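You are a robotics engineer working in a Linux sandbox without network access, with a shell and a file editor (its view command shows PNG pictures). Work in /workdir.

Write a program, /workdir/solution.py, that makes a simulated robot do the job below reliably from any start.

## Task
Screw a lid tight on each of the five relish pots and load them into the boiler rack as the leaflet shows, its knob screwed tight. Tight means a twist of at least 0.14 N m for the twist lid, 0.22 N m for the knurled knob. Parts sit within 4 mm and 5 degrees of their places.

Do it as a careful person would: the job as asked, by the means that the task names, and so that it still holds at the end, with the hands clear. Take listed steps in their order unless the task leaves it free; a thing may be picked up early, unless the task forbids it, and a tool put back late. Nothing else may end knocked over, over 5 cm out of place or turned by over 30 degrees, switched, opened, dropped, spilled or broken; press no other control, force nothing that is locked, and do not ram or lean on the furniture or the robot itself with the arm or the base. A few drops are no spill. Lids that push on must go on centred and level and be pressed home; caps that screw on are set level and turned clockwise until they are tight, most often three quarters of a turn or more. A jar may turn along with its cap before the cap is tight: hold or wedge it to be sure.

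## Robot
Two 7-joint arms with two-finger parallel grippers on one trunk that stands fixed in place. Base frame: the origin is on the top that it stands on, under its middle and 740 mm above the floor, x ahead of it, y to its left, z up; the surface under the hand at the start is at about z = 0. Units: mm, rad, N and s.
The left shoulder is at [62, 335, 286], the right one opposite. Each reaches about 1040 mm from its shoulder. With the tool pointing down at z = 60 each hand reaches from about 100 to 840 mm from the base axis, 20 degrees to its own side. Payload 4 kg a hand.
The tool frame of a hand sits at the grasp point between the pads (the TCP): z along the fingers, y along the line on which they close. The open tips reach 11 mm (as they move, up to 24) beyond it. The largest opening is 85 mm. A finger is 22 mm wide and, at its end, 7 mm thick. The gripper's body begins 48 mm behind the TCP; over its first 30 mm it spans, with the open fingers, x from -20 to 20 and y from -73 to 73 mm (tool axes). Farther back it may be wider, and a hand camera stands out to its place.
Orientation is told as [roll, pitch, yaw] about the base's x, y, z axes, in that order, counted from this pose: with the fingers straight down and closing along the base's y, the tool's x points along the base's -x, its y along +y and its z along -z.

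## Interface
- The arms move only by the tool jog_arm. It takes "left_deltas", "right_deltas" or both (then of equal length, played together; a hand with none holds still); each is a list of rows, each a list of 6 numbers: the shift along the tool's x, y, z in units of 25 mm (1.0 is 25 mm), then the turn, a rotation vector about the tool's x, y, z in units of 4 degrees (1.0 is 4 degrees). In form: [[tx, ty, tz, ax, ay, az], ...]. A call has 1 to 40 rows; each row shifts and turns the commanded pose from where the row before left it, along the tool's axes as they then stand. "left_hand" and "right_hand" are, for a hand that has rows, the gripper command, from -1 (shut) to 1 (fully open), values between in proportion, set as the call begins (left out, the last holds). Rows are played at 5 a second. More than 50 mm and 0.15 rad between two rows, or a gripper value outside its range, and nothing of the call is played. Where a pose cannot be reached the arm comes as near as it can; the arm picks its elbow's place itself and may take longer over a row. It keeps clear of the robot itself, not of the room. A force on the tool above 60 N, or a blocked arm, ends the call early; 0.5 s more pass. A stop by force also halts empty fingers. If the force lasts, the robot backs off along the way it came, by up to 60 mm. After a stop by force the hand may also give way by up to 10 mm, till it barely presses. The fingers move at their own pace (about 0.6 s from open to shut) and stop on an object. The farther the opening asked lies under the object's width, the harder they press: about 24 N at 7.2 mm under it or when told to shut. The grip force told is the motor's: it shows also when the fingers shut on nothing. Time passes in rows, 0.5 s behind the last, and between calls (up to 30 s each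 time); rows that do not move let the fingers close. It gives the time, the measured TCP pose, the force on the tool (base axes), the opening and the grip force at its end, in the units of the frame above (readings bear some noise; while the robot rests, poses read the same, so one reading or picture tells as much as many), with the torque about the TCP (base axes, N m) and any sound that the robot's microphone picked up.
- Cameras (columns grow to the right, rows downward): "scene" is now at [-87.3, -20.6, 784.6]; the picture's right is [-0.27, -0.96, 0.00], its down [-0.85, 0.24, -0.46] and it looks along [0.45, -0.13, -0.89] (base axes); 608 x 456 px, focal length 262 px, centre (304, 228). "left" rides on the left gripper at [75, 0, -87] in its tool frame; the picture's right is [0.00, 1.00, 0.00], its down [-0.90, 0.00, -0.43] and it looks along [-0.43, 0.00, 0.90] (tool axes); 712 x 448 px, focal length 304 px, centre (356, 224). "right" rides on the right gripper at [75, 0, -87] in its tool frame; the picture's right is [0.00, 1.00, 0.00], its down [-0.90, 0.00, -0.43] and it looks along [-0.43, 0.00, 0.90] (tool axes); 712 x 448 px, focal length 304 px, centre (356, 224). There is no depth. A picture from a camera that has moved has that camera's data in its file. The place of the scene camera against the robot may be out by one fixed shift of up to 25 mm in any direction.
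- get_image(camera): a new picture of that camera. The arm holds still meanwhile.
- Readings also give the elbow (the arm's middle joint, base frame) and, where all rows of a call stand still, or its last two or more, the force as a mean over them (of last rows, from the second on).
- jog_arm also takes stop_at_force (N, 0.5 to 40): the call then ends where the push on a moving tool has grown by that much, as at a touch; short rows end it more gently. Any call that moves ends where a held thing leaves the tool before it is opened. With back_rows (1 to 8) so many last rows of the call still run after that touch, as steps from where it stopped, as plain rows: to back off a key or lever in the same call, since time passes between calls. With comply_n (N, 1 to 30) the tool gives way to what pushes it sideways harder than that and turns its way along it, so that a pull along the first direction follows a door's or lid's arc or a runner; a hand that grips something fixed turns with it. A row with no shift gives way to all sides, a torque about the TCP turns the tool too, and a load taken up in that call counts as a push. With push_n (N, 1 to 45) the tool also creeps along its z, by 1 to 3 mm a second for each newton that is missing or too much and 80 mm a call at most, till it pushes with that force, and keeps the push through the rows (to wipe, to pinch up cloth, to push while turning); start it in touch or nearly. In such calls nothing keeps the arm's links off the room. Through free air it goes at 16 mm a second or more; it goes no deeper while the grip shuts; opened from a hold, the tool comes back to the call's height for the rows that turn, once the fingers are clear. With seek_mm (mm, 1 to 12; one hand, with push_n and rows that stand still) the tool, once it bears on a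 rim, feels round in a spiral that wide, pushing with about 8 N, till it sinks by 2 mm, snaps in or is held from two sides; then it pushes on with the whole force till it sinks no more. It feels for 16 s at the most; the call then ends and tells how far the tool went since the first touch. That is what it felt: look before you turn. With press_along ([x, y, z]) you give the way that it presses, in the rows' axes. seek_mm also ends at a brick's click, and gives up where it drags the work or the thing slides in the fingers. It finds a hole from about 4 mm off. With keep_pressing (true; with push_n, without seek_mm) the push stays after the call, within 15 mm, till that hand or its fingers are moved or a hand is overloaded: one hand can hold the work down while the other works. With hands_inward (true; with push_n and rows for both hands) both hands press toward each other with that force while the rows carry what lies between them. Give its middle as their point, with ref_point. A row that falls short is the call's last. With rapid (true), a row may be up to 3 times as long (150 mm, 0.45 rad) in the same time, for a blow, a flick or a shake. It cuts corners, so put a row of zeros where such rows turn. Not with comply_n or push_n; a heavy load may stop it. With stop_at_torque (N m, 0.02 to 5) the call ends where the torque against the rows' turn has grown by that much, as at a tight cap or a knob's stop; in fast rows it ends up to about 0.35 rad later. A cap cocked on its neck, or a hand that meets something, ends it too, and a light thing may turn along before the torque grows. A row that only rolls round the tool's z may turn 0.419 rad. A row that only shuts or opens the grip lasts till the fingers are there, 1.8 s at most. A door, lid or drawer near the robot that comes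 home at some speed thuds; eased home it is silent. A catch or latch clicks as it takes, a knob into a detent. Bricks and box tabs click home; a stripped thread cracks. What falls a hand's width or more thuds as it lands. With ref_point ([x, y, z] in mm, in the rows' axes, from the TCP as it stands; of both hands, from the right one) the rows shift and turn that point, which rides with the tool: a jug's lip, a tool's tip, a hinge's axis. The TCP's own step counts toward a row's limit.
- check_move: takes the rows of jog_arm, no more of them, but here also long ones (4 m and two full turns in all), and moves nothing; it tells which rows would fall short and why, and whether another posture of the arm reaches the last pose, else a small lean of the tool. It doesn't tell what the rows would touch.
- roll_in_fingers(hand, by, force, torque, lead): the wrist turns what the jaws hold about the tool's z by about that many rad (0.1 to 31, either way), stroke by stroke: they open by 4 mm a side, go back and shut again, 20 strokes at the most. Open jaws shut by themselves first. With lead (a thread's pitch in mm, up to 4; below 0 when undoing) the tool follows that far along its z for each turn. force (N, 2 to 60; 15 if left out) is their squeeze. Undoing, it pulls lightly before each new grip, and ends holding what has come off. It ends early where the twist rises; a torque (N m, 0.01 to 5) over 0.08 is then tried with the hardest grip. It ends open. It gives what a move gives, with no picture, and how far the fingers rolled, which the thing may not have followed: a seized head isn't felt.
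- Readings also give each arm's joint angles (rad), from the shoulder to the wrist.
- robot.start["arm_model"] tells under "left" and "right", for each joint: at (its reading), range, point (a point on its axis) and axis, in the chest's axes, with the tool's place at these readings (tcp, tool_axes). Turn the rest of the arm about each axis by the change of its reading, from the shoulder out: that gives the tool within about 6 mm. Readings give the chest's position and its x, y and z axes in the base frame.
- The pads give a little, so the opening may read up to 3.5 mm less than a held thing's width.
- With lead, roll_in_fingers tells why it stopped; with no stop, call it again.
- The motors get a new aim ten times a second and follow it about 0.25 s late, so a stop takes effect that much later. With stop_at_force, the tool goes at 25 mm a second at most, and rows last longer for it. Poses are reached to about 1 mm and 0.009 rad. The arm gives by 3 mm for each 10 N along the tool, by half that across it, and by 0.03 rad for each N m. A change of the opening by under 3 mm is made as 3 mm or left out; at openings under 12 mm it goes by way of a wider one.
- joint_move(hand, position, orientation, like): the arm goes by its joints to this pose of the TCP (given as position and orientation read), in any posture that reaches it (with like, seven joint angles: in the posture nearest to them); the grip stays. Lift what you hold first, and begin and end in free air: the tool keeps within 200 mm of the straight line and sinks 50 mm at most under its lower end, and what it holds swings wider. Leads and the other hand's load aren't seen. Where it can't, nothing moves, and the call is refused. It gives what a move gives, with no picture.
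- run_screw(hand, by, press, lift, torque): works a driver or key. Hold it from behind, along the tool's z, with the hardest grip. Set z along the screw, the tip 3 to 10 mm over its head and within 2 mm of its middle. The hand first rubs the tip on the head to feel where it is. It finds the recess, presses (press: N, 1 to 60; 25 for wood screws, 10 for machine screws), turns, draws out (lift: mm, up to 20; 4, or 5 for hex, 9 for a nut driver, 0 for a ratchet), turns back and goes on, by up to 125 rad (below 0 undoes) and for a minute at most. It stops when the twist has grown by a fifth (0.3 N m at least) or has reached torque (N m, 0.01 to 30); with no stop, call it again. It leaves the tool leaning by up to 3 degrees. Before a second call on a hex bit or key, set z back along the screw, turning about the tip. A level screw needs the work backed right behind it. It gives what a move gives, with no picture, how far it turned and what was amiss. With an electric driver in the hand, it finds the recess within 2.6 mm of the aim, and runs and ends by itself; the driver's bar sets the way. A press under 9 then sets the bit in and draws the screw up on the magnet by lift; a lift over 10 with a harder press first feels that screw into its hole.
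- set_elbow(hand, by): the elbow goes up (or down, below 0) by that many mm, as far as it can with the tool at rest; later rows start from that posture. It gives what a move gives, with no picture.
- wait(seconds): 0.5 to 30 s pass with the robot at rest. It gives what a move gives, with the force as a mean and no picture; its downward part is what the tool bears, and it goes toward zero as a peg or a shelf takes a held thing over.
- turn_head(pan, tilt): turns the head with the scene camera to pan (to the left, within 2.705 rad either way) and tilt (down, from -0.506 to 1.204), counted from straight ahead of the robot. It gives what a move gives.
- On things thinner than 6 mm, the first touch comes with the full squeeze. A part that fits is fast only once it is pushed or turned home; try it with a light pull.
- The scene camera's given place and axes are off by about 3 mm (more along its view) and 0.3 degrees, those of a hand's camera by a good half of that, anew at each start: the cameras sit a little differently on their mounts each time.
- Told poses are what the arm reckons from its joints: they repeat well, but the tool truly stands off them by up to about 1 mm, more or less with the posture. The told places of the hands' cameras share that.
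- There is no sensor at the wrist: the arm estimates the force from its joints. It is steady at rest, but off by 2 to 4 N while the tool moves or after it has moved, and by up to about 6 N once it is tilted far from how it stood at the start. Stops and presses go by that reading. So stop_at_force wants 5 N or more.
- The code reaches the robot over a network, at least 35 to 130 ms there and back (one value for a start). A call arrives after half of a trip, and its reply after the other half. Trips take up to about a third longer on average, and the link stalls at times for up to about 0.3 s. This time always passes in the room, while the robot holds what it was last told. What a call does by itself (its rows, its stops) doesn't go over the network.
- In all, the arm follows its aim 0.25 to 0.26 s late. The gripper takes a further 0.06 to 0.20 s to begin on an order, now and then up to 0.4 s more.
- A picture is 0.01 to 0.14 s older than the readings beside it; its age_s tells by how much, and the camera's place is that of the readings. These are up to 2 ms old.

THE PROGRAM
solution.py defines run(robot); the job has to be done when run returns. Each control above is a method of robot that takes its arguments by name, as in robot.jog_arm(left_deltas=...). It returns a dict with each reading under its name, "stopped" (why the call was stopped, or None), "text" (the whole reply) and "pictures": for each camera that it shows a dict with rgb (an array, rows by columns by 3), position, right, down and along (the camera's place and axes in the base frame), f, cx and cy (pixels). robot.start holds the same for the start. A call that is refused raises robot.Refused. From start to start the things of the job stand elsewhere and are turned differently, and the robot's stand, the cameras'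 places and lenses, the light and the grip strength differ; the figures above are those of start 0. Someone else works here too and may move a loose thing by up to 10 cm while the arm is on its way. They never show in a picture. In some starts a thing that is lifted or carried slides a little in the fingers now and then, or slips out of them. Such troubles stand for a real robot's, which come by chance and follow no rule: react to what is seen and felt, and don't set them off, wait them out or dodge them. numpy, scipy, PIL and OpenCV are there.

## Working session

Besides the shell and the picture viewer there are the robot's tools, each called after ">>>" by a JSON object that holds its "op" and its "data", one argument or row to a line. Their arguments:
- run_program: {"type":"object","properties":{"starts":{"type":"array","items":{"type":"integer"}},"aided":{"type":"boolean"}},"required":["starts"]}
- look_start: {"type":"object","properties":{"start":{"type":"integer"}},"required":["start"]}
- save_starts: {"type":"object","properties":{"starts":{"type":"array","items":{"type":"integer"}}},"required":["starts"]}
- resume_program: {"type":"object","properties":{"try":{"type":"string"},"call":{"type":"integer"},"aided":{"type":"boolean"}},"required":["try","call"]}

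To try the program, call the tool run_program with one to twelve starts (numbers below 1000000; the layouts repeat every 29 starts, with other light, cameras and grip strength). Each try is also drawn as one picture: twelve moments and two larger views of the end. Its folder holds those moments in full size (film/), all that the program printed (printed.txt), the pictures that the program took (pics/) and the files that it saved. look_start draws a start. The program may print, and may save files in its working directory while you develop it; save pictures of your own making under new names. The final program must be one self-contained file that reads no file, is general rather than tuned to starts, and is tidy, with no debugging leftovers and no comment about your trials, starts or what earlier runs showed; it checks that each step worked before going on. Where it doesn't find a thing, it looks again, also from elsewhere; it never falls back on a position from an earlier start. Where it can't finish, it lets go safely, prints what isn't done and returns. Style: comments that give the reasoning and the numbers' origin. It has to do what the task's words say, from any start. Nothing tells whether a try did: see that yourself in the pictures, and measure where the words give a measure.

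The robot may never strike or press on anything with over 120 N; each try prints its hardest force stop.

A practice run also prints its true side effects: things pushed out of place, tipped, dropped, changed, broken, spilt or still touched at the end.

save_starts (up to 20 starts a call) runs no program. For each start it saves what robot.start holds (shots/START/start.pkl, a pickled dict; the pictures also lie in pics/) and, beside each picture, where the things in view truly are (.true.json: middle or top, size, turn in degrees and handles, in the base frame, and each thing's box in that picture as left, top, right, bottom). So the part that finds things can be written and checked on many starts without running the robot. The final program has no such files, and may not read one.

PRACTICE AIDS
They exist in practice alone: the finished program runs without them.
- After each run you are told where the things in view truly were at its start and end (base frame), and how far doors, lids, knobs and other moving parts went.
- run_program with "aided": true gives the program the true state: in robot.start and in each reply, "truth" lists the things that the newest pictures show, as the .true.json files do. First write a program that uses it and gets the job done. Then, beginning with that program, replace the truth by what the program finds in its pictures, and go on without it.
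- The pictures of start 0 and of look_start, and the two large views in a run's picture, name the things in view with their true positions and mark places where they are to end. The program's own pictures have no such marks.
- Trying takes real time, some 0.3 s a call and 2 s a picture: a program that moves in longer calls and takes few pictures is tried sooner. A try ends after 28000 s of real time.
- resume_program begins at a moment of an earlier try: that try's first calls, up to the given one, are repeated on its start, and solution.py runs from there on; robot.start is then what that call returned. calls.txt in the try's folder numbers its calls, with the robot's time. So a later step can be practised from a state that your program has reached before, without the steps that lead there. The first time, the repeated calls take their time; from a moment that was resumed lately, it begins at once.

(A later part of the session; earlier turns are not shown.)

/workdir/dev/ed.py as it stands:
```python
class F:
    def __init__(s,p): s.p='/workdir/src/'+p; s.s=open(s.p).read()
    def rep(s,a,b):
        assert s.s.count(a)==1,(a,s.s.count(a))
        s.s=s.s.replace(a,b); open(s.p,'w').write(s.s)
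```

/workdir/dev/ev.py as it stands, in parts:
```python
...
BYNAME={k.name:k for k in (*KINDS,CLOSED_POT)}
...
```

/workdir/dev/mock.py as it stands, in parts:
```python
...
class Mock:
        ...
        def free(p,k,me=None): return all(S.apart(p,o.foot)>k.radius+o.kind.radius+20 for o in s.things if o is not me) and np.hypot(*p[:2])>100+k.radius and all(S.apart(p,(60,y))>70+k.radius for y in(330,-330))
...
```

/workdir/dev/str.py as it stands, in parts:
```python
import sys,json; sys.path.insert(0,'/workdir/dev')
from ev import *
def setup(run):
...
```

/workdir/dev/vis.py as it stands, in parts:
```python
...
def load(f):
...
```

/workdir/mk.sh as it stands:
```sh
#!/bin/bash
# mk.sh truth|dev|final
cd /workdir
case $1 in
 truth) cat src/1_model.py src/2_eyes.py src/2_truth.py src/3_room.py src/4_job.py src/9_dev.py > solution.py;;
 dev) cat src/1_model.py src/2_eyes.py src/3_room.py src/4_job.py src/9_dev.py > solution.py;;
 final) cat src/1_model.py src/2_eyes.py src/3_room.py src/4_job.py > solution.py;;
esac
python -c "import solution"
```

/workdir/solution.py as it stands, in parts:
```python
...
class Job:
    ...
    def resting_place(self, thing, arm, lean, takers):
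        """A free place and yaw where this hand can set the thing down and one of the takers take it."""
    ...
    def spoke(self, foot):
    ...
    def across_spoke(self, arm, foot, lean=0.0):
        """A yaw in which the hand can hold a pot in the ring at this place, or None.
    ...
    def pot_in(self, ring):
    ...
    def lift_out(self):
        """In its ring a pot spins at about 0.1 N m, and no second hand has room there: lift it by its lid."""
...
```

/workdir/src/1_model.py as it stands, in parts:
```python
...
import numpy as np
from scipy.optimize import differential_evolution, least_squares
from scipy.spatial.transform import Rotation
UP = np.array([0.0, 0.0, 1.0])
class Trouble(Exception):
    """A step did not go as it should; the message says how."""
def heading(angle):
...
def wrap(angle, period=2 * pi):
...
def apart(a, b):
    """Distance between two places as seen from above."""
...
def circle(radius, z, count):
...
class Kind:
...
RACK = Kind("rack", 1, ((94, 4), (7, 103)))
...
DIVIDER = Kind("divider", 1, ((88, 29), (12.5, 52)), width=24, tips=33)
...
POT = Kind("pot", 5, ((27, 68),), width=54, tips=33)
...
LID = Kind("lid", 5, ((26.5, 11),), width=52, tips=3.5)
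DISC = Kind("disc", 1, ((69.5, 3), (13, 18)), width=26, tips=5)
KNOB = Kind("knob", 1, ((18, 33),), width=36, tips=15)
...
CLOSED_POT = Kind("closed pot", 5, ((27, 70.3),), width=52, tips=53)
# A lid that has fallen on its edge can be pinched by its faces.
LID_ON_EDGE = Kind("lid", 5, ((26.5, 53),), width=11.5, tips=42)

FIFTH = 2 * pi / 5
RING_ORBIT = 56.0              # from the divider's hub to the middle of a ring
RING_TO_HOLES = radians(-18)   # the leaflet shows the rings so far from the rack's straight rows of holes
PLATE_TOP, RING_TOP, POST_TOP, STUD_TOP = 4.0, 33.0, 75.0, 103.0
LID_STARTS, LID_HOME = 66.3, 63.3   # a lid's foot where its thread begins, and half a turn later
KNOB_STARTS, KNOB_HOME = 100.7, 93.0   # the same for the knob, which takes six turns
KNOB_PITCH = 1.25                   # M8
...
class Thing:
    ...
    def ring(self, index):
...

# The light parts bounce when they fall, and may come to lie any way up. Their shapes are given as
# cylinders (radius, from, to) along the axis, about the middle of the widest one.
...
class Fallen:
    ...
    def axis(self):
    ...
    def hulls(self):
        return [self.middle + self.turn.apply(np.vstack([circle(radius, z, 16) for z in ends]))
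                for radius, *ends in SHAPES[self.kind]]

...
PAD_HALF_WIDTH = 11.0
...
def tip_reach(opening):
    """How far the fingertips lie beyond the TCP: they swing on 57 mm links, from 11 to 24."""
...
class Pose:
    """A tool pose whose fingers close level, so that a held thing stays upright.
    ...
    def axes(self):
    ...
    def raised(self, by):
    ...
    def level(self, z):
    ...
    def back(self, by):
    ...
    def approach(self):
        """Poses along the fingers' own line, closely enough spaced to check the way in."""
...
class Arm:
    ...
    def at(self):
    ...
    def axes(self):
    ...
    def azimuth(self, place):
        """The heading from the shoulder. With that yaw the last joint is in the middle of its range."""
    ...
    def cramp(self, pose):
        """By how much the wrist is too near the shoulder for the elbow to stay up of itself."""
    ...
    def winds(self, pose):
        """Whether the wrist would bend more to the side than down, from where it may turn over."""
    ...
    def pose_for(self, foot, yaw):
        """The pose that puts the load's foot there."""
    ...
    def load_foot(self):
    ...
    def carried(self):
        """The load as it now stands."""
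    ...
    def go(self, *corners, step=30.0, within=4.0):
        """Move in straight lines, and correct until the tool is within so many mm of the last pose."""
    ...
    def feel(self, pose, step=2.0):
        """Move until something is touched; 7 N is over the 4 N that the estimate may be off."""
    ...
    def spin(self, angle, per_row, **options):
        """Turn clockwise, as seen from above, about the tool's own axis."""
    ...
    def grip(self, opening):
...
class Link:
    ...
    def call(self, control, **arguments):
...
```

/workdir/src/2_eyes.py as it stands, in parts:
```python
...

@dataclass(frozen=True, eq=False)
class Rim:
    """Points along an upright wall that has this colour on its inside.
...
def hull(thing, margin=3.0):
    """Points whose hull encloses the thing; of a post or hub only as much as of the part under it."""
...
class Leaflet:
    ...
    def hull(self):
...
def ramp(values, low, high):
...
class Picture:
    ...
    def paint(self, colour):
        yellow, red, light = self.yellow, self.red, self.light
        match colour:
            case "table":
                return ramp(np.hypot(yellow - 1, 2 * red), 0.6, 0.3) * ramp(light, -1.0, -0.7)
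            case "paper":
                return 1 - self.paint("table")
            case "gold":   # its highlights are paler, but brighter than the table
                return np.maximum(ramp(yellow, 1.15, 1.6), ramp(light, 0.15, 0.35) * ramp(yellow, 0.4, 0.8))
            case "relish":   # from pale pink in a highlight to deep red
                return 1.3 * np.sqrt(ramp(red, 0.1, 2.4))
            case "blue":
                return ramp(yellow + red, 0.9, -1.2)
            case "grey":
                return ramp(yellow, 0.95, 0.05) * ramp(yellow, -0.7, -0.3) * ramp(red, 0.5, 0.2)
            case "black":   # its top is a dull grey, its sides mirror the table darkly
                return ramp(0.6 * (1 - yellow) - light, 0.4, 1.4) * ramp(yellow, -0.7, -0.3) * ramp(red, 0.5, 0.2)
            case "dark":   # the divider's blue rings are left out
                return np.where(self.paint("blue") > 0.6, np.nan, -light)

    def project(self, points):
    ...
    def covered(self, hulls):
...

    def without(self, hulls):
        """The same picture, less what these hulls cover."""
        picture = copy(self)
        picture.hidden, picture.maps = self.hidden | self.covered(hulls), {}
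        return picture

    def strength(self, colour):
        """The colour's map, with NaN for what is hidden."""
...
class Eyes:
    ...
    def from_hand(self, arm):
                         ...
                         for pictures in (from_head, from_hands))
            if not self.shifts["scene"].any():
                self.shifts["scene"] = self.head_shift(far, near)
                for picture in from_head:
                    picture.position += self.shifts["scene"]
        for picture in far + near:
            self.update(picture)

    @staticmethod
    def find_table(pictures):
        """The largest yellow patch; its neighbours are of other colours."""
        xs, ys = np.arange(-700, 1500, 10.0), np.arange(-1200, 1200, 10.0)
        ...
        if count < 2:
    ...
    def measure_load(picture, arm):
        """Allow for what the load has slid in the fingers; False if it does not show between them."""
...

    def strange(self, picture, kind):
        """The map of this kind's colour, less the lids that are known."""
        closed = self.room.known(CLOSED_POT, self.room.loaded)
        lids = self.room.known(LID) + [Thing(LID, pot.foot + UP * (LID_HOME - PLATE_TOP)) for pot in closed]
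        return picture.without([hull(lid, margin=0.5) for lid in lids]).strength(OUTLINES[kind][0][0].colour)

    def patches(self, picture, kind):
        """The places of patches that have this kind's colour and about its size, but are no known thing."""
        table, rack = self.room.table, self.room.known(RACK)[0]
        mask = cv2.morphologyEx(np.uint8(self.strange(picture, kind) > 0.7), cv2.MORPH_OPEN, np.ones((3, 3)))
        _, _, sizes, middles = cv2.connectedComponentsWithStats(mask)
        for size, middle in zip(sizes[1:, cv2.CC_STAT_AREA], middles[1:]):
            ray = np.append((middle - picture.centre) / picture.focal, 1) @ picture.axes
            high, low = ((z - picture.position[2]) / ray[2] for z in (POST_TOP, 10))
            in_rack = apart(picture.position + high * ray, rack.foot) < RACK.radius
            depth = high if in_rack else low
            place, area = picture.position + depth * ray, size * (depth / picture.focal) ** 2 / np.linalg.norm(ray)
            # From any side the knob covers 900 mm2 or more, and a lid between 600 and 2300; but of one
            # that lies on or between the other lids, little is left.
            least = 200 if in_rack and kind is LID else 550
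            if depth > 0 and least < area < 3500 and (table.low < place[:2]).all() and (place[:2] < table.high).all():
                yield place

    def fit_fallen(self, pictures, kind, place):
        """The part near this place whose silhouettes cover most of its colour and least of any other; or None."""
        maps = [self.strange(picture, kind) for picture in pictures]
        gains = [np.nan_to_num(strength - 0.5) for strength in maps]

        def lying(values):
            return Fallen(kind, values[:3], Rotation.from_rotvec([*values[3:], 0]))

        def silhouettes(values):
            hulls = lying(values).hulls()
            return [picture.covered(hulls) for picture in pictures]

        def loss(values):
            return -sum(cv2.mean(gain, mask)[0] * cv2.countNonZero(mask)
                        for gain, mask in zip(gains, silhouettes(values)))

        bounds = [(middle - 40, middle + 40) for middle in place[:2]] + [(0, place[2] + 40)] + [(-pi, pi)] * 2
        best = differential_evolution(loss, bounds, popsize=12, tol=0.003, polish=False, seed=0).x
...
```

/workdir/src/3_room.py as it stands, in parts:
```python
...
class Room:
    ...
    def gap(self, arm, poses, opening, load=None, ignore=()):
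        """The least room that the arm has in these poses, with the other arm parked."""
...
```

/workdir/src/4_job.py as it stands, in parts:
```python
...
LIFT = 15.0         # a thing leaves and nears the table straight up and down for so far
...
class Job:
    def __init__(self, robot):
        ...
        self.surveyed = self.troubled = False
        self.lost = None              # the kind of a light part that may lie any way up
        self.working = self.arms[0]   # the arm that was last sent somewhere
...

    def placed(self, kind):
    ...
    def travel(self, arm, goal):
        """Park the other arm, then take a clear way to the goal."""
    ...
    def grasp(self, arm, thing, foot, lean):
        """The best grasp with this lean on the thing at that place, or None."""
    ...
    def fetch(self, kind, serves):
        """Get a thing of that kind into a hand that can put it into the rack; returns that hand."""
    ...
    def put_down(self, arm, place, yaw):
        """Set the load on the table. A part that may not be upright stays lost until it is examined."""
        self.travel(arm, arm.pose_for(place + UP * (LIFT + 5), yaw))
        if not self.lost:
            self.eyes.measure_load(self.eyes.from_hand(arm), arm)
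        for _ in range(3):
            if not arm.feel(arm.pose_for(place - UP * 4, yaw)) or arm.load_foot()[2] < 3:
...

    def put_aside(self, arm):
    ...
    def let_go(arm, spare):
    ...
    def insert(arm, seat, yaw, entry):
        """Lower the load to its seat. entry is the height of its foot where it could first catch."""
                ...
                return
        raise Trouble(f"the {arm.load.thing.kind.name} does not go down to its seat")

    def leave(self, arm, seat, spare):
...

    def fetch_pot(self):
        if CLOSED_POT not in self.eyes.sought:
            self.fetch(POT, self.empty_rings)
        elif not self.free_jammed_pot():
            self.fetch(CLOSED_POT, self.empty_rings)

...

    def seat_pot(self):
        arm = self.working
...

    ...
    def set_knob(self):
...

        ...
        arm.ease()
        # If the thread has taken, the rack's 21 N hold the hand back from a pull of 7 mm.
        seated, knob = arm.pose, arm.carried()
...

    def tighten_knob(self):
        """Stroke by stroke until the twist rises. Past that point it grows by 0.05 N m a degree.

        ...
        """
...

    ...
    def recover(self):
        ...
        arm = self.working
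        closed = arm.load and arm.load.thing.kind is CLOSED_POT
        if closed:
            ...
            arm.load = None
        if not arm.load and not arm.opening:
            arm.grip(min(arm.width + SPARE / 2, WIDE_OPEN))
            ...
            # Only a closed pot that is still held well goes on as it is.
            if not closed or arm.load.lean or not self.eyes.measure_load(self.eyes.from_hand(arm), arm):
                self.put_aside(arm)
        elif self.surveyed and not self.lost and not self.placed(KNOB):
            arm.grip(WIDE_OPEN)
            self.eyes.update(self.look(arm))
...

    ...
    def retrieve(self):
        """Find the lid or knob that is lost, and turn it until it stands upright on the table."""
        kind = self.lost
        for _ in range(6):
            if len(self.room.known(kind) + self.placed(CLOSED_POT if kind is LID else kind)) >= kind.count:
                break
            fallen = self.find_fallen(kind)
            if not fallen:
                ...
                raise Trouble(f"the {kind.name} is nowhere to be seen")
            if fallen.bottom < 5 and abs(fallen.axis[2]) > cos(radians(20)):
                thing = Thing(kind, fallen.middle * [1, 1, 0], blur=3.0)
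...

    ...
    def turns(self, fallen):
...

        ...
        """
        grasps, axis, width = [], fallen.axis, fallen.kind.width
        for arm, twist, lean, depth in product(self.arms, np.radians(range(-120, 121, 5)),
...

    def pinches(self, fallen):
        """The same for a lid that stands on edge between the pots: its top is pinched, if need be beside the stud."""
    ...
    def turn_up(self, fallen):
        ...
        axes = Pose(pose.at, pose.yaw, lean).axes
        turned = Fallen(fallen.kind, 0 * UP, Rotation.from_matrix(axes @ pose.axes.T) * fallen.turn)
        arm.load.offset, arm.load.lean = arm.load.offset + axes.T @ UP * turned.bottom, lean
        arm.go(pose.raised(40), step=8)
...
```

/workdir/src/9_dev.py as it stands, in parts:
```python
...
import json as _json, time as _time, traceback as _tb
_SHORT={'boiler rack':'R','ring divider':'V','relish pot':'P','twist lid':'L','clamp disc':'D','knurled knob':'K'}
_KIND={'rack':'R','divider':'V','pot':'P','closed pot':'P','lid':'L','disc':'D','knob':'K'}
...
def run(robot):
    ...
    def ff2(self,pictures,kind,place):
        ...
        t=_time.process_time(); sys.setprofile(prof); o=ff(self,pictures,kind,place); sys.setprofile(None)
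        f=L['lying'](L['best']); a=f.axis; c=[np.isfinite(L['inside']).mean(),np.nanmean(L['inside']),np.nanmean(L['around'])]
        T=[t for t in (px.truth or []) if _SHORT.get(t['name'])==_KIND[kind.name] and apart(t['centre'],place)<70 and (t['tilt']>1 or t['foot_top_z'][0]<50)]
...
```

View /workdir/v/a.png

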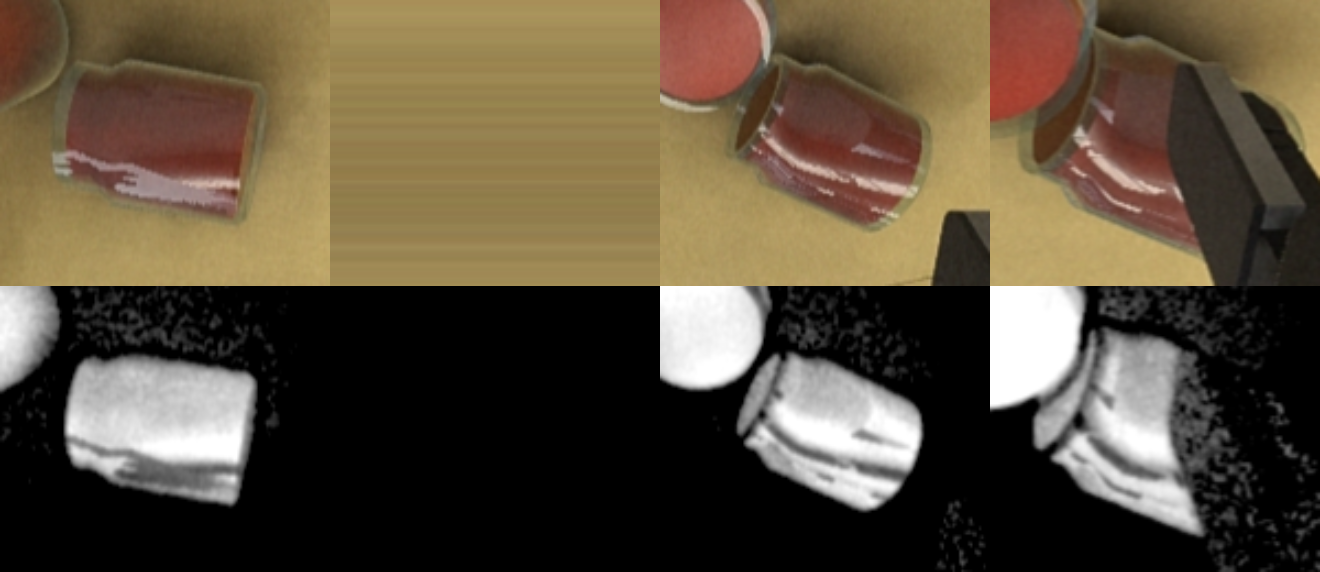

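```bash
cd /workdir; rm -rf src_040; cp -r src src_040; python - <<'E'
import sys; sys.path.insert(0,'dev')
from ed import F
f=F('1_model.py')
f.rep('''LID_ON_EDGE = Kind("lid", 5, ((26.5, 53),), width=11.5, tips=42)
''','''LID_ON_EDGE = Kind("lid", 5, ((26.5, 53),), width=11.5, tips=42)
# An open pot that has jammed between the others has only its neck free.
POT_BY_NECK = Kind("pot", 5, ((27, 68),), width=46, tips=53)
''')
a=f.s.index('# The light parts bounce'); b=f.s.index('@dataclass\nclass Fallen')
f.rep(f.s[a:b],'''# These parts may come to lie another way up when they fall. Their shapes are given as cylinders
# (colour, radius, from, to) along the axis, about the middle of the first. Of a pot only the relish shows.
SHAPES = {LID: [("gold", 25.8, -5, 5)],
          KNOB: [("black", 17, -2, 5), ("black", 12, -25, 0)],
          POT: [("red", 24.5, -22, 25), ("red", 21.3, 25, 38)],
          CLOSED_POT: [("red", 24.5, -22, 25), ("red", 21.3, 25, 34), ("gold", 25.8, 34, 44)]}
# What each is then held as, and how far along the axis; the first way is the better one.
HOLDS = {LID: [(LID, 0)], KNOB: [(KNOB, 0)], POT: [(POT, 0), (POT_BY_NECK, 36)], CLOSED_POT: [(POT, 0), (CLOSED_POT, 39)]}


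''')
f.rep("for radius, *ends in SHAPES[self.kind]]","for _, radius, *ends in SHAPES[self.kind]]")
f=F('2_eyes.py')
f.rep('''            case "blue":
''','''            case "red":      # relish behind glass, highlights and all
                return ramp(red, 0.1, 0.5)
            case "blue":
''')
a=f.s.index('    @staticmethod\n    def find_lid_over'); b=f.s.index('    @staticmethod\n    def measure_holes')
f.rep(f.s[a:b],'')
a=f.s.index('    def strange(self')
f.rep(f.s[a:],'''    def strange(self, picture, kind):
        """The maps of this kind's colours, less the pots and lids that are known."""
        things = self.room.loose + self.room.loaded
        closed = self.room.known(CLOSED_POT, things)
        lids = self.room.known(LID) + [Thing(LID, pot.foot + UP * (LID_HOME - PLATE_TOP)) for pot in closed]
        known = {"red": self.room.known(POT, things) + closed, "gold": lids, "black": []}
        return {colour: picture.without([hull(thing, margin=0.5) for thing in known[colour]]).strength(colour)
                for colour, *_ in SHAPES[kind]}

    def patches(self, picture, kind):
        """The places of patches that have this kind's colours and about its size, but are no known thing."""
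        table, rack = self.room.table, self.room.known(RACK)[0]
        coloured = np.any([strength > 0.7 for strength in self.strange(picture, kind).values()], axis=0)
        mask = cv2.morphologyEx(np.uint8(coloured), cv2.MORPH_OPEN, np.ones((3, 3)))
        _, _, sizes, middles = cv2.connectedComponentsWithStats(mask)
        for size, middle in zip(sizes[1:, cv2.CC_STAT_AREA], middles[1:]):
            ray = np.append((middle - picture.centre) / picture.focal, 1) @ picture.axes
            high, low = ((z - picture.position[2]) / ray[2] for z in (POST_TOP, max(10, kind.height / 2)))
            in_rack = apart(picture.position + high * ray, rack.foot) < RACK.radius
            depth = high if in_rack else low
            place, area = picture.position + depth * ray, size * (depth / picture.focal) ** 2 / np.linalg.norm(ray)
            # A lid on edge covers 600 mm2 and a closed pot up to 4000; but of what lies between the pots, little shows.
            least = 200 if in_rack and kind is not KNOB else 550
            if depth > 0 and least < area < 5000 and (table.low < place[:2]).all() and (place[:2] < table.high).all():
                yield place

    def fit_fallen(self, pictures, kind, place):
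        """The part near this place whose silhouettes cover most of its colours and least of any other; or None."""
        maps = [self.strange(picture, kind) for picture in pictures]
        gains = [{colour: np.nan_to_num(strength - 0.5) for colour, strength in view.items()} for view in maps]

        def lying(values):
            return Fallen(kind, values[:3], Rotation.from_rotvec([*values[3:], 0]))

        def loss(values):
            return -sum(cv2.mean(gain[colour], mask)[0] * cv2.countNonZero(mask)
                        for picture, gain in zip(pictures, gains) for colour, mask in picture.silhouettes(lying(values)))

        # A pot is too heavy to bounce onto its head.
        tilt = pi if kind in (LID, KNOB) else 1.8
        bounds = [(middle - 45, middle + 45) for middle in place[:2]] + [(0, place[2] + 40)] + [(-tilt, tilt)] * 2
        best = lying(differential_evolution(loss, bounds, popsize=12, tol=0.003, polish=False, seed=0).x)
        # Unlike a shadow or a glare, a part stands out from what is round it.
        inside, around = [], []
        for picture, view in zip(pictures, maps):
            whole = picture.covered(best.hulls())
            inside += [view[colour][mask > 0] for colour, mask in picture.silhouettes(best)]
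            around += [strength[cv2.dilate(whole, np.ones((11, 11))) > whole] for strength in view.values()]
        inside, around = np.concatenate(inside), np.concatenate(around)
        shows = np.isfinite(inside).sum() > 0.12 * len(inside) and np.nanmean(inside) - np.nanmean(around) > 0.5
        return best if shows else None
''')
f.rep('''    def without(self, hulls):
''','''    def silhouettes(self, fallen):
        """The colour and the mask of each of its cylinders, of which the nearer hide the farther."""
        hulls, nearer = fallen.hulls(), 0
        for index in np.argsort([np.linalg.norm(points.mean(axis=0) - self.position) for points in hulls]):
            mask = self.covered([hulls[index]])
            yield SHAPES[fallen.kind][index][0], mask & ~np.uint8(nearer)
            nearer = mask | nearer

    def without(self, hulls):
''')
f=F('9_dev.py')
f.rep("f=L['lying'](L['best']);","f=L['best'];")
E
cat > dev/pf.py <<'E'
import sys,json; sys.path.insert(0,'/workdir/dev')
from str import *
X=setup(sys.argv[1]); kind=BYNAME[sys.argv[2]]; ns=list(map(int,sys.argv[3].split(','))); P=[]
for n in ns:
    p,r=at(X,n); P.append(p); pl=list(X.eyes.patches(p,kind)); print(n,[q.round() for q in pl])
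place=np.array(eval(sys.argv[4]),float)
t=time.time(); f=X.eyes.fit_fallen(P,kind,place); print(time.time()-t)
if f: print(f.middle.round(1),'centre',(f.middle+9*f.axis).round(1),f.axis.round(2),f.bottom)
print([(t['centre'],t['tilt']) for t in r['truth'] if t['name']=='relish pot' and apart(t['centre'],place)<50])
cols=[]
for p in P:
    u,v=p.project(place); im=np.ascontiguousarray(p.rgb[...,::-1]).copy()
    M=X.eyes.strange(p,kind); m=np.fmax.reduce(list(M.values())); g=np.dstack([np.nan_to_num(m)*255]*3).astype(np.uint8); g[np.isnan(m)]=(0,0,160)
    if f:
        for h in f.hulls(): cv2.polylines(g,[cv2.convexHull(np.int32(p.project(h)+.5))],True,(0,255,0))
    c=lambda im: cv2.resize(cv2.getRectSubPix(im,(220,190),(float(u),float(v))),None,fx=1.6,fy=1.6)
    cols.append(np.vstack([c(im),c(g)]))
cv2.imwrite('/workdir/v/a.png',np.hstack(cols))
E
python dev/pf.py 040_start202 pot 115,141,159 "(220,15,34)"
```

```text
115 [array([219.,  16.,  34.])]
141 [array([232.,  -7.,  34.])]
159 [array([221.,  11.,  34.])]
4.03148341178894
[212.9  15.4  24.9] centre [218.9   8.6  24.8] [ 0.66 -0.75 -0.  ] 0.3572957063044804
[([216.0, 10.0, 27.0], 90)]
```

View /workdir/v/a.png

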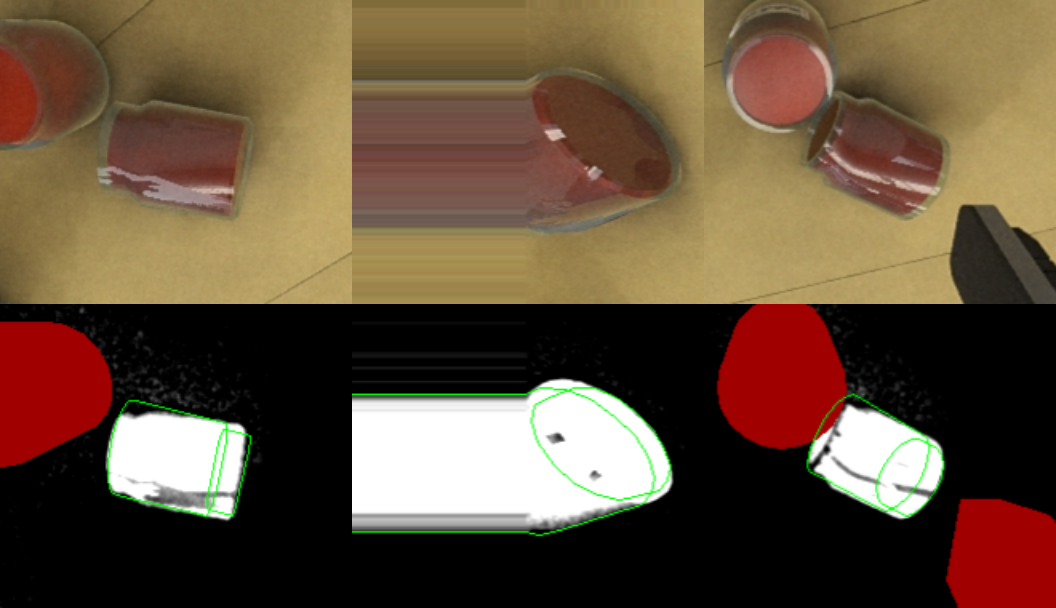

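```bash
cd /workdir; python - <<'E'
import sys; sys.path.insert(0,'dev')
from ed import F
f=F('2_eyes.py')
a=f.s.index('        def loss(values):'); b=f.s.index('        # Unlike a shadow')
f.rep(f.s[a:b],'''        def loss(values):
            part = lying(values)
            if kind in (POT, CLOSED_POT) and part.axis[2] < -0.5:   # too heavy to bounce onto its head
                return 0.0
            return -sum(cv2.mean(gain[colour], mask)[0] * cv2.countNonZero(mask)
                        for picture, gain in zip(pictures, gains) for colour, mask in picture.silhouettes(part))

        def search(first, shift, turn):
            spans = np.array([shift] * 3 + [turn] * 2)
            return differential_evolution(loss, np.column_stack([first - spans, first + spans]), x0=first,
                                          popsize=12, tol=0.003, polish=False, seed=0)

        # The search may settle with the part's ends exchanged, so it is refined both ways round.
        rough = search(np.array([*place, 0, 0]), 55, pi).x
        ends = [end for _, _, *ends in SHAPES[kind] for end in ends]
        flipped = np.array([*rough[:3] + (min(ends) + max(ends)) * lying(rough).axis,
                            *rough[3:] * (1 - pi / max(np.linalg.norm(rough[3:]), 1e-6))])
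        best = lying(min((search(first, 8, 0.3) for first in (rough, flipped)), key=lambda result: result.fun).x)
''')
E
python dev/pf.py 040_start202 pot 115,141,159 "(220,15,34)"; python dev/pf.py 040_start202 pot 115,163 "(220,15,34)" | tail -3;  python dev/pf.py 040_start202 pot 115,159,163 "(220,15,34)" | tail -3
```

```text
115 [array([219.,  16.,  34.])]
141 [array([232.,  -7.,  34.])]
159 [array([221.,  11.,  34.])]
5.917308807373047
[221.5   5.4  24.9] centre [215.2  11.8  24.6] [-0.7   0.72 -0.03] -0.3941797186293243
[([216.0, 10.0, 27.0], 90)]
6.542709827423096
[222.4   4.   26.5] centre [216.2  10.6  27. ] [-0.68  0.73  0.06] 0.6717909819170238
[([216.0, 10.0, 27.0], 90)]
7.61897349357605
[211.   12.7  21.3] centre [217.1  10.1  27.4] [ 0.68 -0.29  0.68] -11.641508527291393
[([216.0, 10.0, 27.0], 90)]
```

View /workdir/v/a.png

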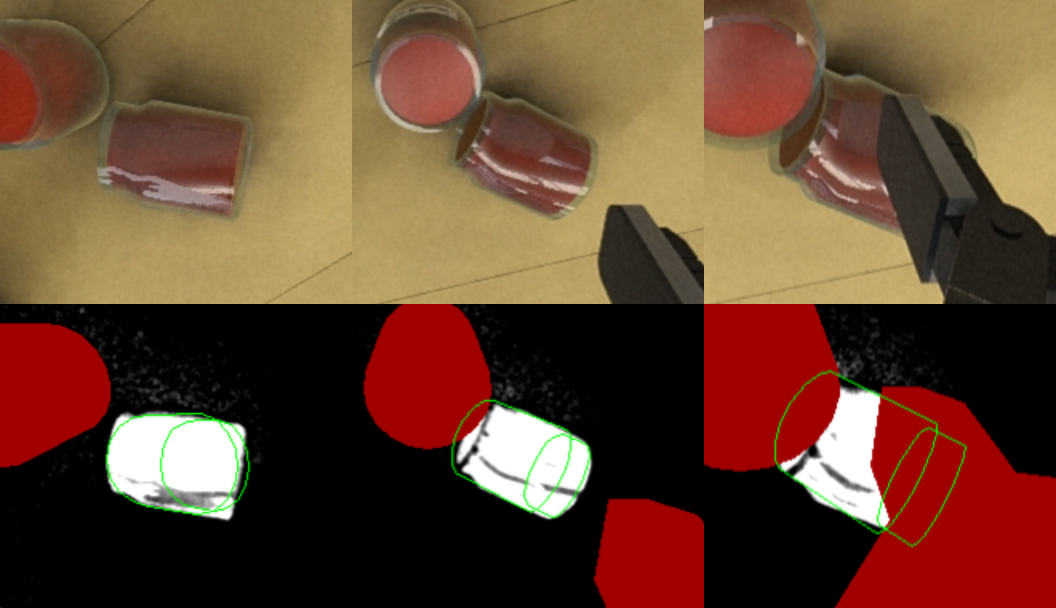

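```bash
cd /workdir; python - <<'E'
import sys; sys.path.insert(0,'dev')
from ed import F
f=F('1_model.py')
a=f.s.index('# These parts may come to lie'); b=f.s.index('@dataclass\nclass Fallen')
f.rep(f.s[a:b],'''# These parts may come to lie another way up when they fall. Their shapes are given as cylinders
# (colour, radius, from, to) along the axis, about its middle. Of a pot only the relish shows.
SHAPES = {LID: [("gold", 25.8, -5, 5)],
          KNOB: [("black", 12, -15, 8), ("black", 17, 8, 15)],
          POT: [("red", 24.5, -30, 17), ("red", 21.3, 17, 30)],
          CLOSED_POT: [("red", 24.5, -33, 14), ("red", 21.3, 14, 23), ("gold", 25.8, 23, 33)]}
# What each is then held as, and how far along the axis; the first way is the better one.
HOLDS = {LID: [(LID, 0)], KNOB: [(KNOB, 10)],
         POT: [(POT, -6), (POT_BY_NECK, 28)], CLOSED_POT: [(POT, -9), (CLOSED_POT, 28)]}


''')
f.rep("import differential_evolution, least_squares","import differential_evolution, least_squares, minimize")
f=F('2_eyes.py')
a=f.s.index('        def loss(values):'); b=f.s.index('        # Unlike a shadow')
f.rep(f.s[a:b],'''        def loss(values):
            part = lying(values)
            covers = sum(cv2.mean(gain[colour], mask)[0] * cv2.countNonZero(mask)
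                         for picture, gain in zip(pictures, gains) for colour, mask in picture.silhouettes(part))
            # Nothing lies under the table's top, and a pot is too heavy to bounce onto its head.
            return -covers + 100 * max(0, -3 - part.bottom) + 1e5 * (kind in POTS) * max(0, -0.5 - part.axis[2])

        def refined(first):
            simplex = np.vstack([first, first + np.diag([6, 6, 6, 0.4, 0.4])])
            return minimize(loss, first, method="Nelder-Mead", options=dict(initial_simplex=simplex, xatol=0.05, fatol=5))

        # A wide search finds the middle, but may settle on a wrong tilt: so other tilts are tried as well.
        bounds = [(middle - 45, middle + 45) for middle in place[:2]] + [(0, place[2] + 40)] + [(-pi, pi)] * 2
        rough = differential_evolution(loss, bounds, popsize=12, tol=0.003, polish=False, seed=0).x
        tilts = [rough[3:], (0, 0), (pi, 0), *circle(pi / 2, 0, 8)[:, :2]]
        best = lying(min((refined(np.array([*rough[:3], *tilt])) for tilt in tilts), key=lambda result: result.fun).x)
''')
f=F('1_model.py')
f.rep('''# A lid that has fallen on its edge''','''POTS = (POT, CLOSED_POT)
# A lid that has fallen on its edge''')
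E
sed -i 's/,.centre.,(f.middle+9\*f.axis).round(1)//' dev/pf.py
for s in 115,141,159 115,163 159,163 115,159,163; do python dev/pf.py 040_start202 pot $s "(220,15,34)" | tail -3 | head -2; done
```

```text
5.9413604736328125
[216.8  10.9  26.7] [-0.68  0.73  0.08] -0.19912443040250594
3.8134782314300537
[217.2  10.3  27.4] [-0.7   0.71  0.07] 0.8312684516788877
4.160208702087402
[216.1   8.5  24.1] [-0.73  0.67 -0.08] -1.6657763476247638
5.582632541656494
[215.9   9.6  24.3] [-0.71  0.71  0.04] -1.50714189939578
```

```bash
cd /workdir; python - <<'E'
import sys; sys.path.insert(0,'dev')
from ed import F
f=F('4_job.py')
a=f.s.index('    def fetch_pot(self):'); b=f.s.index('    def seat_pot(self):')
f.rep(f.s[a:b],'''    def fetch_pot(self):
        self.fetch(CLOSED_POT if CLOSED_POT in self.eyes.sought else POT, self.empty_rings)

''')
f.rep("# the kind of a light part that may lie any way up","# the kind of a part that may lie any way up")
f.rep('''        self.travel(arm, arm.pose_for(place + UP * (LIFT + 5), yaw))
        if not self.lost:
            self.eyes.measure_load(self.eyes.from_hand(arm), arm)
''','''        low = arm.pose_for(place + UP * (LIFT + 5), yaw)
        # After a mishap the load may hang lower than is thought, by as much as a pot under a lid.
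        high = low.raised(POT.height)
        self.travel(arm, high if self.troubled and self.room.gap(arm, [high], arm.width) > 5 else low)
        if not self.lost:
            self.eyes.measure_load(self.eyes.from_hand(arm), arm)
''')
f.rep('''        raise Trouble(f"the {arm.load.thing.kind.name} does not go down to its seat")
''','''        if arm.load.thing.kind is LID:
            arm.spin(radians(-30), radians(8))   # its thread may have caught all the same
        if arm.load.thing.kind is not KNOB:      # for the knob a pull will tell
            raise Trouble(f"the {arm.load.thing.kind.name} does not go down to its seat")
''')
a=f.s.index("        # If the thread has taken, the rack's 21 N"); b=f.s.index('    def tighten_knob(self):')
f.rep(f.s[a:b],'''        self.pull_at_knob(arm)
        if arm.load:
            raise Trouble("the knob's thread has not taken")

    def pull_at_knob(self, arm):
        """If its thread has taken, the rack's 21 N hold the hand back, time and again: then let go of it."""
        lifted, knob = arm.pose.raised(10), arm.carried()
        if arm.feel(lifted) and arm.feel(lifted):
            self.let_go(arm, 12)
            self.room.loaded.append(replace(knob, foot=knob.foot * [1, 1, 0] + UP * (KNOB_STARTS - KNOB_PITCH / 2)))

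''')
a=f.s.index("        closed = arm.load and arm.load.thing.kind is CLOSED_POT"); b=f.s.index('        if not arm.load and not arm.opening:')
f.rep(f.s[a:b],'''        if arm.load and arm.load.thing.kind is KNOB and apart(arm.load_foot(), self.rack.foot) < 10:
            self.pull_at_knob(arm)
        kind = arm.load.thing.kind if arm.load else None
        if kind is CLOSED_POT:
            self.eyes.sought = (RACK, DISC, DIVIDER, POT, CLOSED_POT, LID, KNOB)
        if kind and arm.width < kind.width - 8:
            arm.load = None
        # A lid or the knob may have turned over even in the fingers.
        if kind in (LID, KNOB) or (kind in POTS and not arm.load):
            self.lost = self.lost or kind
''')
f.rep('''            if not closed or arm.load.lean or not self.eyes.measure_load(self.eyes.from_hand(arm), arm):
                self.put_aside(arm)
        elif self.surveyed and not self.lost and not self.placed(KNOB):
''','''            if (kind is not CLOSED_POT or self.lost or arm.load.lean
                    or not self.eyes.measure_load(self.eyes.from_hand(arm), arm)):
                self.put_aside(arm)
        elif self.surveyed and self.lost not in (LID, KNOB) and not self.placed(KNOB):
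''')
f.rep('''        """Find the lid or knob that is lost, and turn it until it stands upright on the table."""
        kind = self.lost
        for _ in range(6):
            if len(self.room.known(kind) + self.placed(CLOSED_POT if kind is LID else kind)) >= kind.count:
                break
''','''        """Find the part that is lost, and turn it until it stands upright on the table."""
        kind = self.lost
        alike = POTS if kind in POTS else (LID, CLOSED_POT) if kind is LID else (KNOB,)
        for _ in range(6):
            if sum(thing.kind in alike for thing in self.room.loose + self.room.loaded) >= kind.count:
                break
''')
f.rep("if fallen.bottom < 5 and abs(fallen.axis[2])","if fallen.bottom < 8 and abs(fallen.axis[2])")
a=f.s.index("        grasps, axis, width = [], fallen.axis"); b=f.s.index('    def pinches(self')
f.rep(f.s[a:b],'''        grasps, axis = [], fallen.axis
        for (kind, along), arm, twist, lean, depth in product(
                HOLDS[fallen.kind], self.arms, np.radians(range(-120, 121, 5)), np.radians(range(-40, 66, 15)), (10, 5, 0)):
            middle = fallen.middle + along * axis
            yaw = arm.azimuth(middle) + twist
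            if abs(axis @ heading(yaw + pi / 2)) < 0.1:
                upright = wrap(lean + atan2(axis @ heading(yaw), axis[2]) - radians(15)) + radians(15)
                last = float(np.clip(upright, radians(-50), radians(80)))
                lowest = middle[2] - depth * cos(lean) - PAD_HALF_WIDTH * abs(sin(lean))
                pose = Pose(middle, yaw, lean).back(tip_reach(kind.width) - depth).raised(max(0, 3 - lowest))
                cost = (8 * abs(upright - last) + 5 * abs(axis @ pose.axes[:, 1]) + lean ** 2 + last ** 2 / 2
                        + abs(twist) / 3 - depth / 5 + along / 15 + arm.cramp(pose) / 100 + self.tried[kind, arm, lean])
                grasps.append((cost, kind, arm, pose, last))
        for _, kind, arm, pose, last in sorted(grasps, key=lambda grasp: grasp[0]):
            if self.room.gap(arm, pose.approach(), kind.width + 12) > 1 and not arm.winds(pose):
                yield kind, arm, pose, last

''')
f.rep('''        turned = Fallen(fallen.kind, 0 * UP, Rotation.from_matrix(axes @ pose.axes.T) * fallen.turn)
''','''        turned = Fallen(fallen.kind, 0 * UP, Rotation.from_matrix(axes @ pose.axes.T) * fallen.turn)
''')
E
grep -n "asin" src/*.py | head; grep -n "=====" runs/040_start200/log.txt | head -40 | cut -c1-70
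```

```text
src/1_model.py:12:from math import acos, asin, atan2, cos, pi, radians, sin, sqrt, tan
1:===== finding the parts call 0 real 0 cpu 1
43:===== setting the divider call 48 real 149 cpu 19
66:===== turning the divider call 66 real 193 cpu 22
69:===== fetching the pots call 67 real 194 cpu 22
80:===== seating a pot call 77 real 213 cpu 23
92:===== fetching the pots call 85 real 234 cpu 24
103:===== seating a pot call 95 real 261 cpu 25
118:===== fetching the pots call 106 real 291 cpu 26
129:===== seating a pot call 116 real 315 cpu 27
141:===== fetching the pots call 124 real 340 cpu 27
169:===== seating a pot call 149 real 401 cpu 30
182:===== fetching the pots call 158 real 427 cpu 31
203:===== seating a pot call 177 real 460 cpu 33
215:===== setting the lids call 185 real 485 cpu 34
241:===== lifting a pot to tighten its lid call 208 real 554 cpu 36
252:===== tightening a lid call 217 real 574 cpu 36
273:===== seating a pot call 239 real 623 cpu 37
286:===== setting the lids call 248 real 649 cpu 37
308:===== lifting a pot to tighten its lid call 266 real 700 cpu 39
318:===== tightening a lid call 274 real 714 cpu 40
344:===== seating a pot call 301 real 770 cpu 40
359:===== setting the lids call 312 real 798 cpu 41
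383:===== lifting a pot to tighten its lid call 332 real 859 cpu 43
394:===== tightening a lid call 341 real 879 cpu 43
422:===== seating a pot call 370 real 941 cpu 44
434:===== setting the lids call 378 real 969 cpu 44
456:===== lifting a pot to tighten its lid call 396 real 1026 cpu 46
466:===== tightening a lid call 404 real 1048 cpu 46
487:===== seating a pot call 426 real 1107 cpu 47
499:===== setting the lids call 434 real 1134 cpu 47
524:===== lifting a pot to tighten its lid call 455 real 1193 cpu 49
534:===== tightening a lid call 463 real 1208 cpu 49
555:===== seating a pot call 485 real 1255 cpu 50
570:===== setting the disc call 496 real 1279 cpu 50
592:===== setting the knob call 514 real 1322 cpu 52
616:===== tightening the knob call 535 real 1377 cpu 54
694:===== end call 612 real 1633 cpu 54
```

```bash
cd /workdir; sed -i 's/from math import acos, asin, atan2/from math import acos, atan2/' src/1_model.py; cat > dev/harness2.py <<'E'

_todo0=Job.to_do
def _drop(self):
    where,r,ang,z,lean=_DROPS.pop(0); arm=self.working
    if not arm.load:
        if self.room.known(_DROPKIND): arm=self.fetch(_DROPKIND,self.empty_rings)
        elif _DROPKIND is CLOSED_POT:
            self.placed(CLOSED_POT)[-1].done=False; self.lift_out(); arm=self.working
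        else: raise SystemExit
    if where=='table':
        place=self.resting_place(arm.load.thing,arm,0.0,self.arms)[0]; az=arm.azimuth(place)+radians(ang)
    else:
        seat=next(self.divider.ring(k) for k in range(5) if not self.pot_in(k))
        place=seat+r*heading(self.spoke(seat)+radians(ang)); az=self.across_spoke(arm,seat)
    p=arm.pose_for(place*[1,1,0]+UP*z,az)
    self.travel(arm,p.level(max(p.at[2],190))); arm.go(Pose(p.at,p.yaw,radians(lean)))
    arm.grip(85 if z>70 or where=='table' else arm.load.thing.kind.width+8); self.link.call('wait',seconds=1.0); arm.go(arm.pose.back(70)); arm.grip(0)
    print('DROPPED',where,r,ang,z,lean); raise Trouble('dropped')
def _todo1(self):
    s=_todo0(self)
    if s and s[0][0] not in('clearing up','retrieving a part'):
        if not _DROPS: raise SystemExit
        return [('drop %d'%len(_DROPS),lambda:_drop(self))]
    return s
Job.to_do=_todo1
E
python dev/mkres.py 040_start200 158; cat dev/harness2.py >> solution.py; echo "_DROPKIND=POT; _DROPS=[('table',0,0,50,55),('table',0,70,110,35),('ring',22,0,100,0),('ring',25,90,110,0),('ring',14,180,90,0),('ring',10,20,42,0),('ring',9,100,42,0)]" >> solution.py; cat dev/lf.sh
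```

```text
#!/bin/bash
# lf.sh run [from] [lines]
tail -n +${2:-1} /workdir/runs/$1/log.txt | head -${3:-80} | sed -E 's/ q \[[^]]*\]//; s/ Tz [-0-9.]*//; s/; the commanded pose.{0,30}//; s/\[.(left|right) hand out of reach[^]]*\]//' | cut -c1-230
```

>>> {"op": "resume_program", "data": {
  "try": "040_start200",
  "call": 158,
  "aided": true
}}

```text
start 200: the program ran to its end; ended at 688 s after 214 calls; force stops 0; side effects: none; picture: runs/041_start200/film.png
truly, at the start (base frame, mm): boiler rack middle [300.0, 180.0, 52.0], turned -90.0 degrees; ring divider middle [435.0, -210.0, 26.0], turned -99.0 degrees; relish pot middle [161.0, 329.0, 34.0], turned 148.0 degrees; relish pot middle [366.0, 410.0, 34.0], turned -87.0 degrees; relish pot middle [253.0, 355.0, 34.0], turned 150.0 degrees; clamp disc middle [375.0, 586.0, 9.0], turned 179.0 degrees; twist lid middle [221.0, -100.0, 6.0], turned -54.0 degrees; twist lid middle [473.0, 43.0, 6.0], turned -110.0 degrees; twist lid middle [303.0, -13.0, 6.0], turned 166.0 degrees; twist lid middle [143.0, 237.0, 6.0], turned -98.0 degrees; twist lid middle [179.0, 1.0, 6.0], turned -136.0 degrees; knurled knob middle [443.0, -64.0, 17.0], turned 65.0 degrees; leaflet middle [630.0, 172.0, 133.0], turned -91.0 degrees
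truly, at the end (base frame, mm): boiler rack middle [300.0, 180.0, 52.0], turned -90.0 degrees; ring divider middle [298.0, 174.0, 30.0], turned -18.0 degrees; relish pot middle [245.0, 179.0, 38.0], turned 142.0 degrees; relish pot middle [283.0, 125.0, 38.0], turned 151.0 degrees; relish pot middle [345.0, 146.0, 38.0], turned 42.0 degrees; relish pot middle [282.0, 233.0, 38.0], turned 71.0 degrees; relish pot middle [351.0, 222.0, 52.0], turned -66.0 degrees; clamp disc middle [375.0, 586.0, 9.0], turned 179.0 degrees; twist lid middle [221.0, -100.0, 6.0], turned -54.0 degrees; twist lid middle [473.0, 43.0, 6.0], turned -110.0 degrees; twist lid middle [303.0, -13.0, 6.0], turned 166.0 degrees; twist lid middle [143.0, 237.0, 6.0], turned -98.0 degrees; twist lid middle [179.0, 1.0, 6.0], turned -136.0 degrees; knurled knob middle [443.0, -64.0, 17.0], turned 65.0 degrees; leaflet middle [630.0, 172.0, 133.0], turned -91.0 degrees
drop 7: the left hand did not get to its aim
drop 6: dropped
drop 5: dropped
drop 4: dropped
drop 3: dropped
```

```bash
cd /workdir; grep -E "=====|>>>|FALLEN|END|STOP|Error" runs/041_start200/log.txt | sed -E 's/ q \[[^]]*\]//; s/ real.*//' | cut -c1-200 | head -70
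```

```text
===== drop 7 call 0
>>> drop 7: the left hand did not get to its aim
===== clearing up call 27
32 354.2 l  recover/put_aside/put_down/feel dz92 a0 {'stop_at_force': 7} [408.5, 327.3, 53.4] F [-0.4, -2.1, -1.7] Tz 0.17 w 54.0 20.5 STOP stopped in row 39 (left hand): the force on the tool changed
===== drop 6 call 39
>>> DROPPED table 0 70 110 35
>>> drop 6: dropped
===== clearing up call 56
===== retrieving a part call 65
===== drop 5 call 65
>>> DROPPED ring 22 0 100 0
>>> drop 5: dropped
===== clearing up call 86
===== retrieving a part call 94
    FALLEN pot True at [367.0, 232.0, 75.0] [0.85, 0.9, 0.03] middle [364.5, 230.5, 63.6] tilt 2 way 27 bottom 32.9 cpu 6 [([364.0, 232.0, 66.0], 0)]
114 497.3 r  retrieve/turn_up/put_down/feel dz24 a0 {'stop_at_force': 7} [431.9, 301.6, 35.9] F [0.4, 0.4, -0.5] Tz 0.19 w 53.5 21.0 STOP stopped in row 12 (right hand): the force on the tool changed 
    FALLEN pot True at [431.0, 299.0, 34.0] [1.0, 0.93, 0.03] middle [433.4, 303.9, 33.4] tilt 3 way -45 bottom 2.1 cpu 6 [([433.0, 304.0, 34.0], 0)]
===== drop 4 call 127
>>> DROPPED ring 25 90 110 0
>>> drop 4: dropped
===== clearing up call 144
===== retrieving a part call 152
    FALLEN pot True at [435.0, 227.0, 34.0] [1.0, 0.82, 0.02] middle [436.4, 227.7, 25.0] tilt 89 way 9 bottom 0.1 cpu 6 [([435.0, 229.0, 27.0], 90)]
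174 615.6 l  retrieve/turn_up/put_down/feel dz5 a0 {'stop_at_force': 7} [523.2, -123.4, 34.7] F [0.2, -0.1, -1.2] Tz 0.19 w 53.5 20.9 STOP stopped in row 10 (left hand): the force on the tool changed 
175 616.9 l  retrieve/turn_up/put_down/feel dz1 a-0 {'stop_at_force': 7} [523.1, -123.3, 34.9] F [0.5, -1.0, 0.4] Tz 0.39 w 53.5 20.5 STOP stopped in row 3 (left hand): the force on the tool changed b
176 618.3 l  retrieve/turn_up/put_down/feel dz1 a-0 {'stop_at_force': 7} [523.1, -123.2, 34.8] F [0.1, -0.9, 0.0] Tz 0.33 w 53.5 20.1 STOP stopped in row 5 (left hand): the force on the tool changed b
    FALLEN pot True at [529.0, -125.0, 34.0] [0.94, 0.9, 0.02] middle [527.5, -122.6, 33.2] tilt 0 way -103 bottom 3.1 cpu 6 [([529.0, -123.0, 34.0], 0)]
===== drop 3 call 190
>>> DROPPED ring 14 180 90 0
>>> drop 3: dropped
===== clearing up call 205
===== retrieving a part call 213
===== drop 2 call 213
===== end call 213
END R(300,180,0 y-90 t0) V(298,174,4 y-18 t0) P(245,179,4 y142 t0) P(283,125,4 y151 t0) P(345,146,4 y42 t0) P(282,233,4 y71 t0) P(351,222,3 y-66 t58) D(375,586,0 y179 t0) L(221,-100,0 y-54 t0) L(473,4
```

```bash
cd /workdir; awk '/DROPPED ring 14/{f=1} f' runs/041_start200/log.txt | grep -E "MEAS|PIC|RACK" | cut -c1-160; grep -h "MEAS pot True" runs/040_*/log.txt | awk '{print $5}' | sort -n | awk '{a[NR]=$1} END{print "pot like",a[1],a[2],a[3],a[5],a[int(NR*.05)],a[int(NR/2)],a[NR],NR}'; grep -h "MEAS closed pot True" runs/040_*/log.txt | awk '{print $6}' | sort -n | awk '{a[NR]=$1} END{print "closed like",a[1],a[2],a[3],a[5],a[int(NR*.05)],a[int(NR/2)],a[NR],NR}'; ls runs/041_start200/pics | tail -4
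```

```text
208 PIC left recover/look
213 PIC right recover/take_stock/look_at_rack/look
    RACK True [0.39, 0.39] moved [-0.2, -0.4] err [0.9, -1.4, 0.0] yaw -90.0 tilt 0.0
    MEAS closed pot False like 0.00 moved [0.0, 0.0] err [1.4, -1.2, -0.0] yaw 71.0 tilt 0.0
    MEAS closed pot False like 0.00 moved [0.0, 0.0] err [-0.1, -0.6, -0.0] yaw 142.0 tilt 0.0
    MEAS closed pot False like -0.00 moved [0.0, 0.0] err [0.8, 0.3, -0.0] yaw 151.0 tilt 0.0
    MEAS closed pot False like 0.00 moved [0.0, 0.0] err [1.3, -0.2, -0.0] yaw 42.0 tilt 0.0
    MEAS pot True like 0.82 moved [-2.0, -2.9] err [-6.9, -13.2, 1.0] yaw -66.0 tilt 58.0
    MEAS closed pot False like 0.00 moved [0.0, 0.0] err [-4.9, -10.3, 1.0] yaw -66.0 tilt 58.0
    MEAS disc False like 0.01 moved [0.0, 0.0] err [-74.1, -407.4, 75.0] yaw 179.0 tilt 0.0
pot like 0.95 0.97 1.03 1.08 1.18 1.64 2.27 244
closed like 1.67 1.76 1.81 2.10 2.10 3.05 3.30 110
416_right.json
416_right.png
417_scene.json
417_scene.png
```

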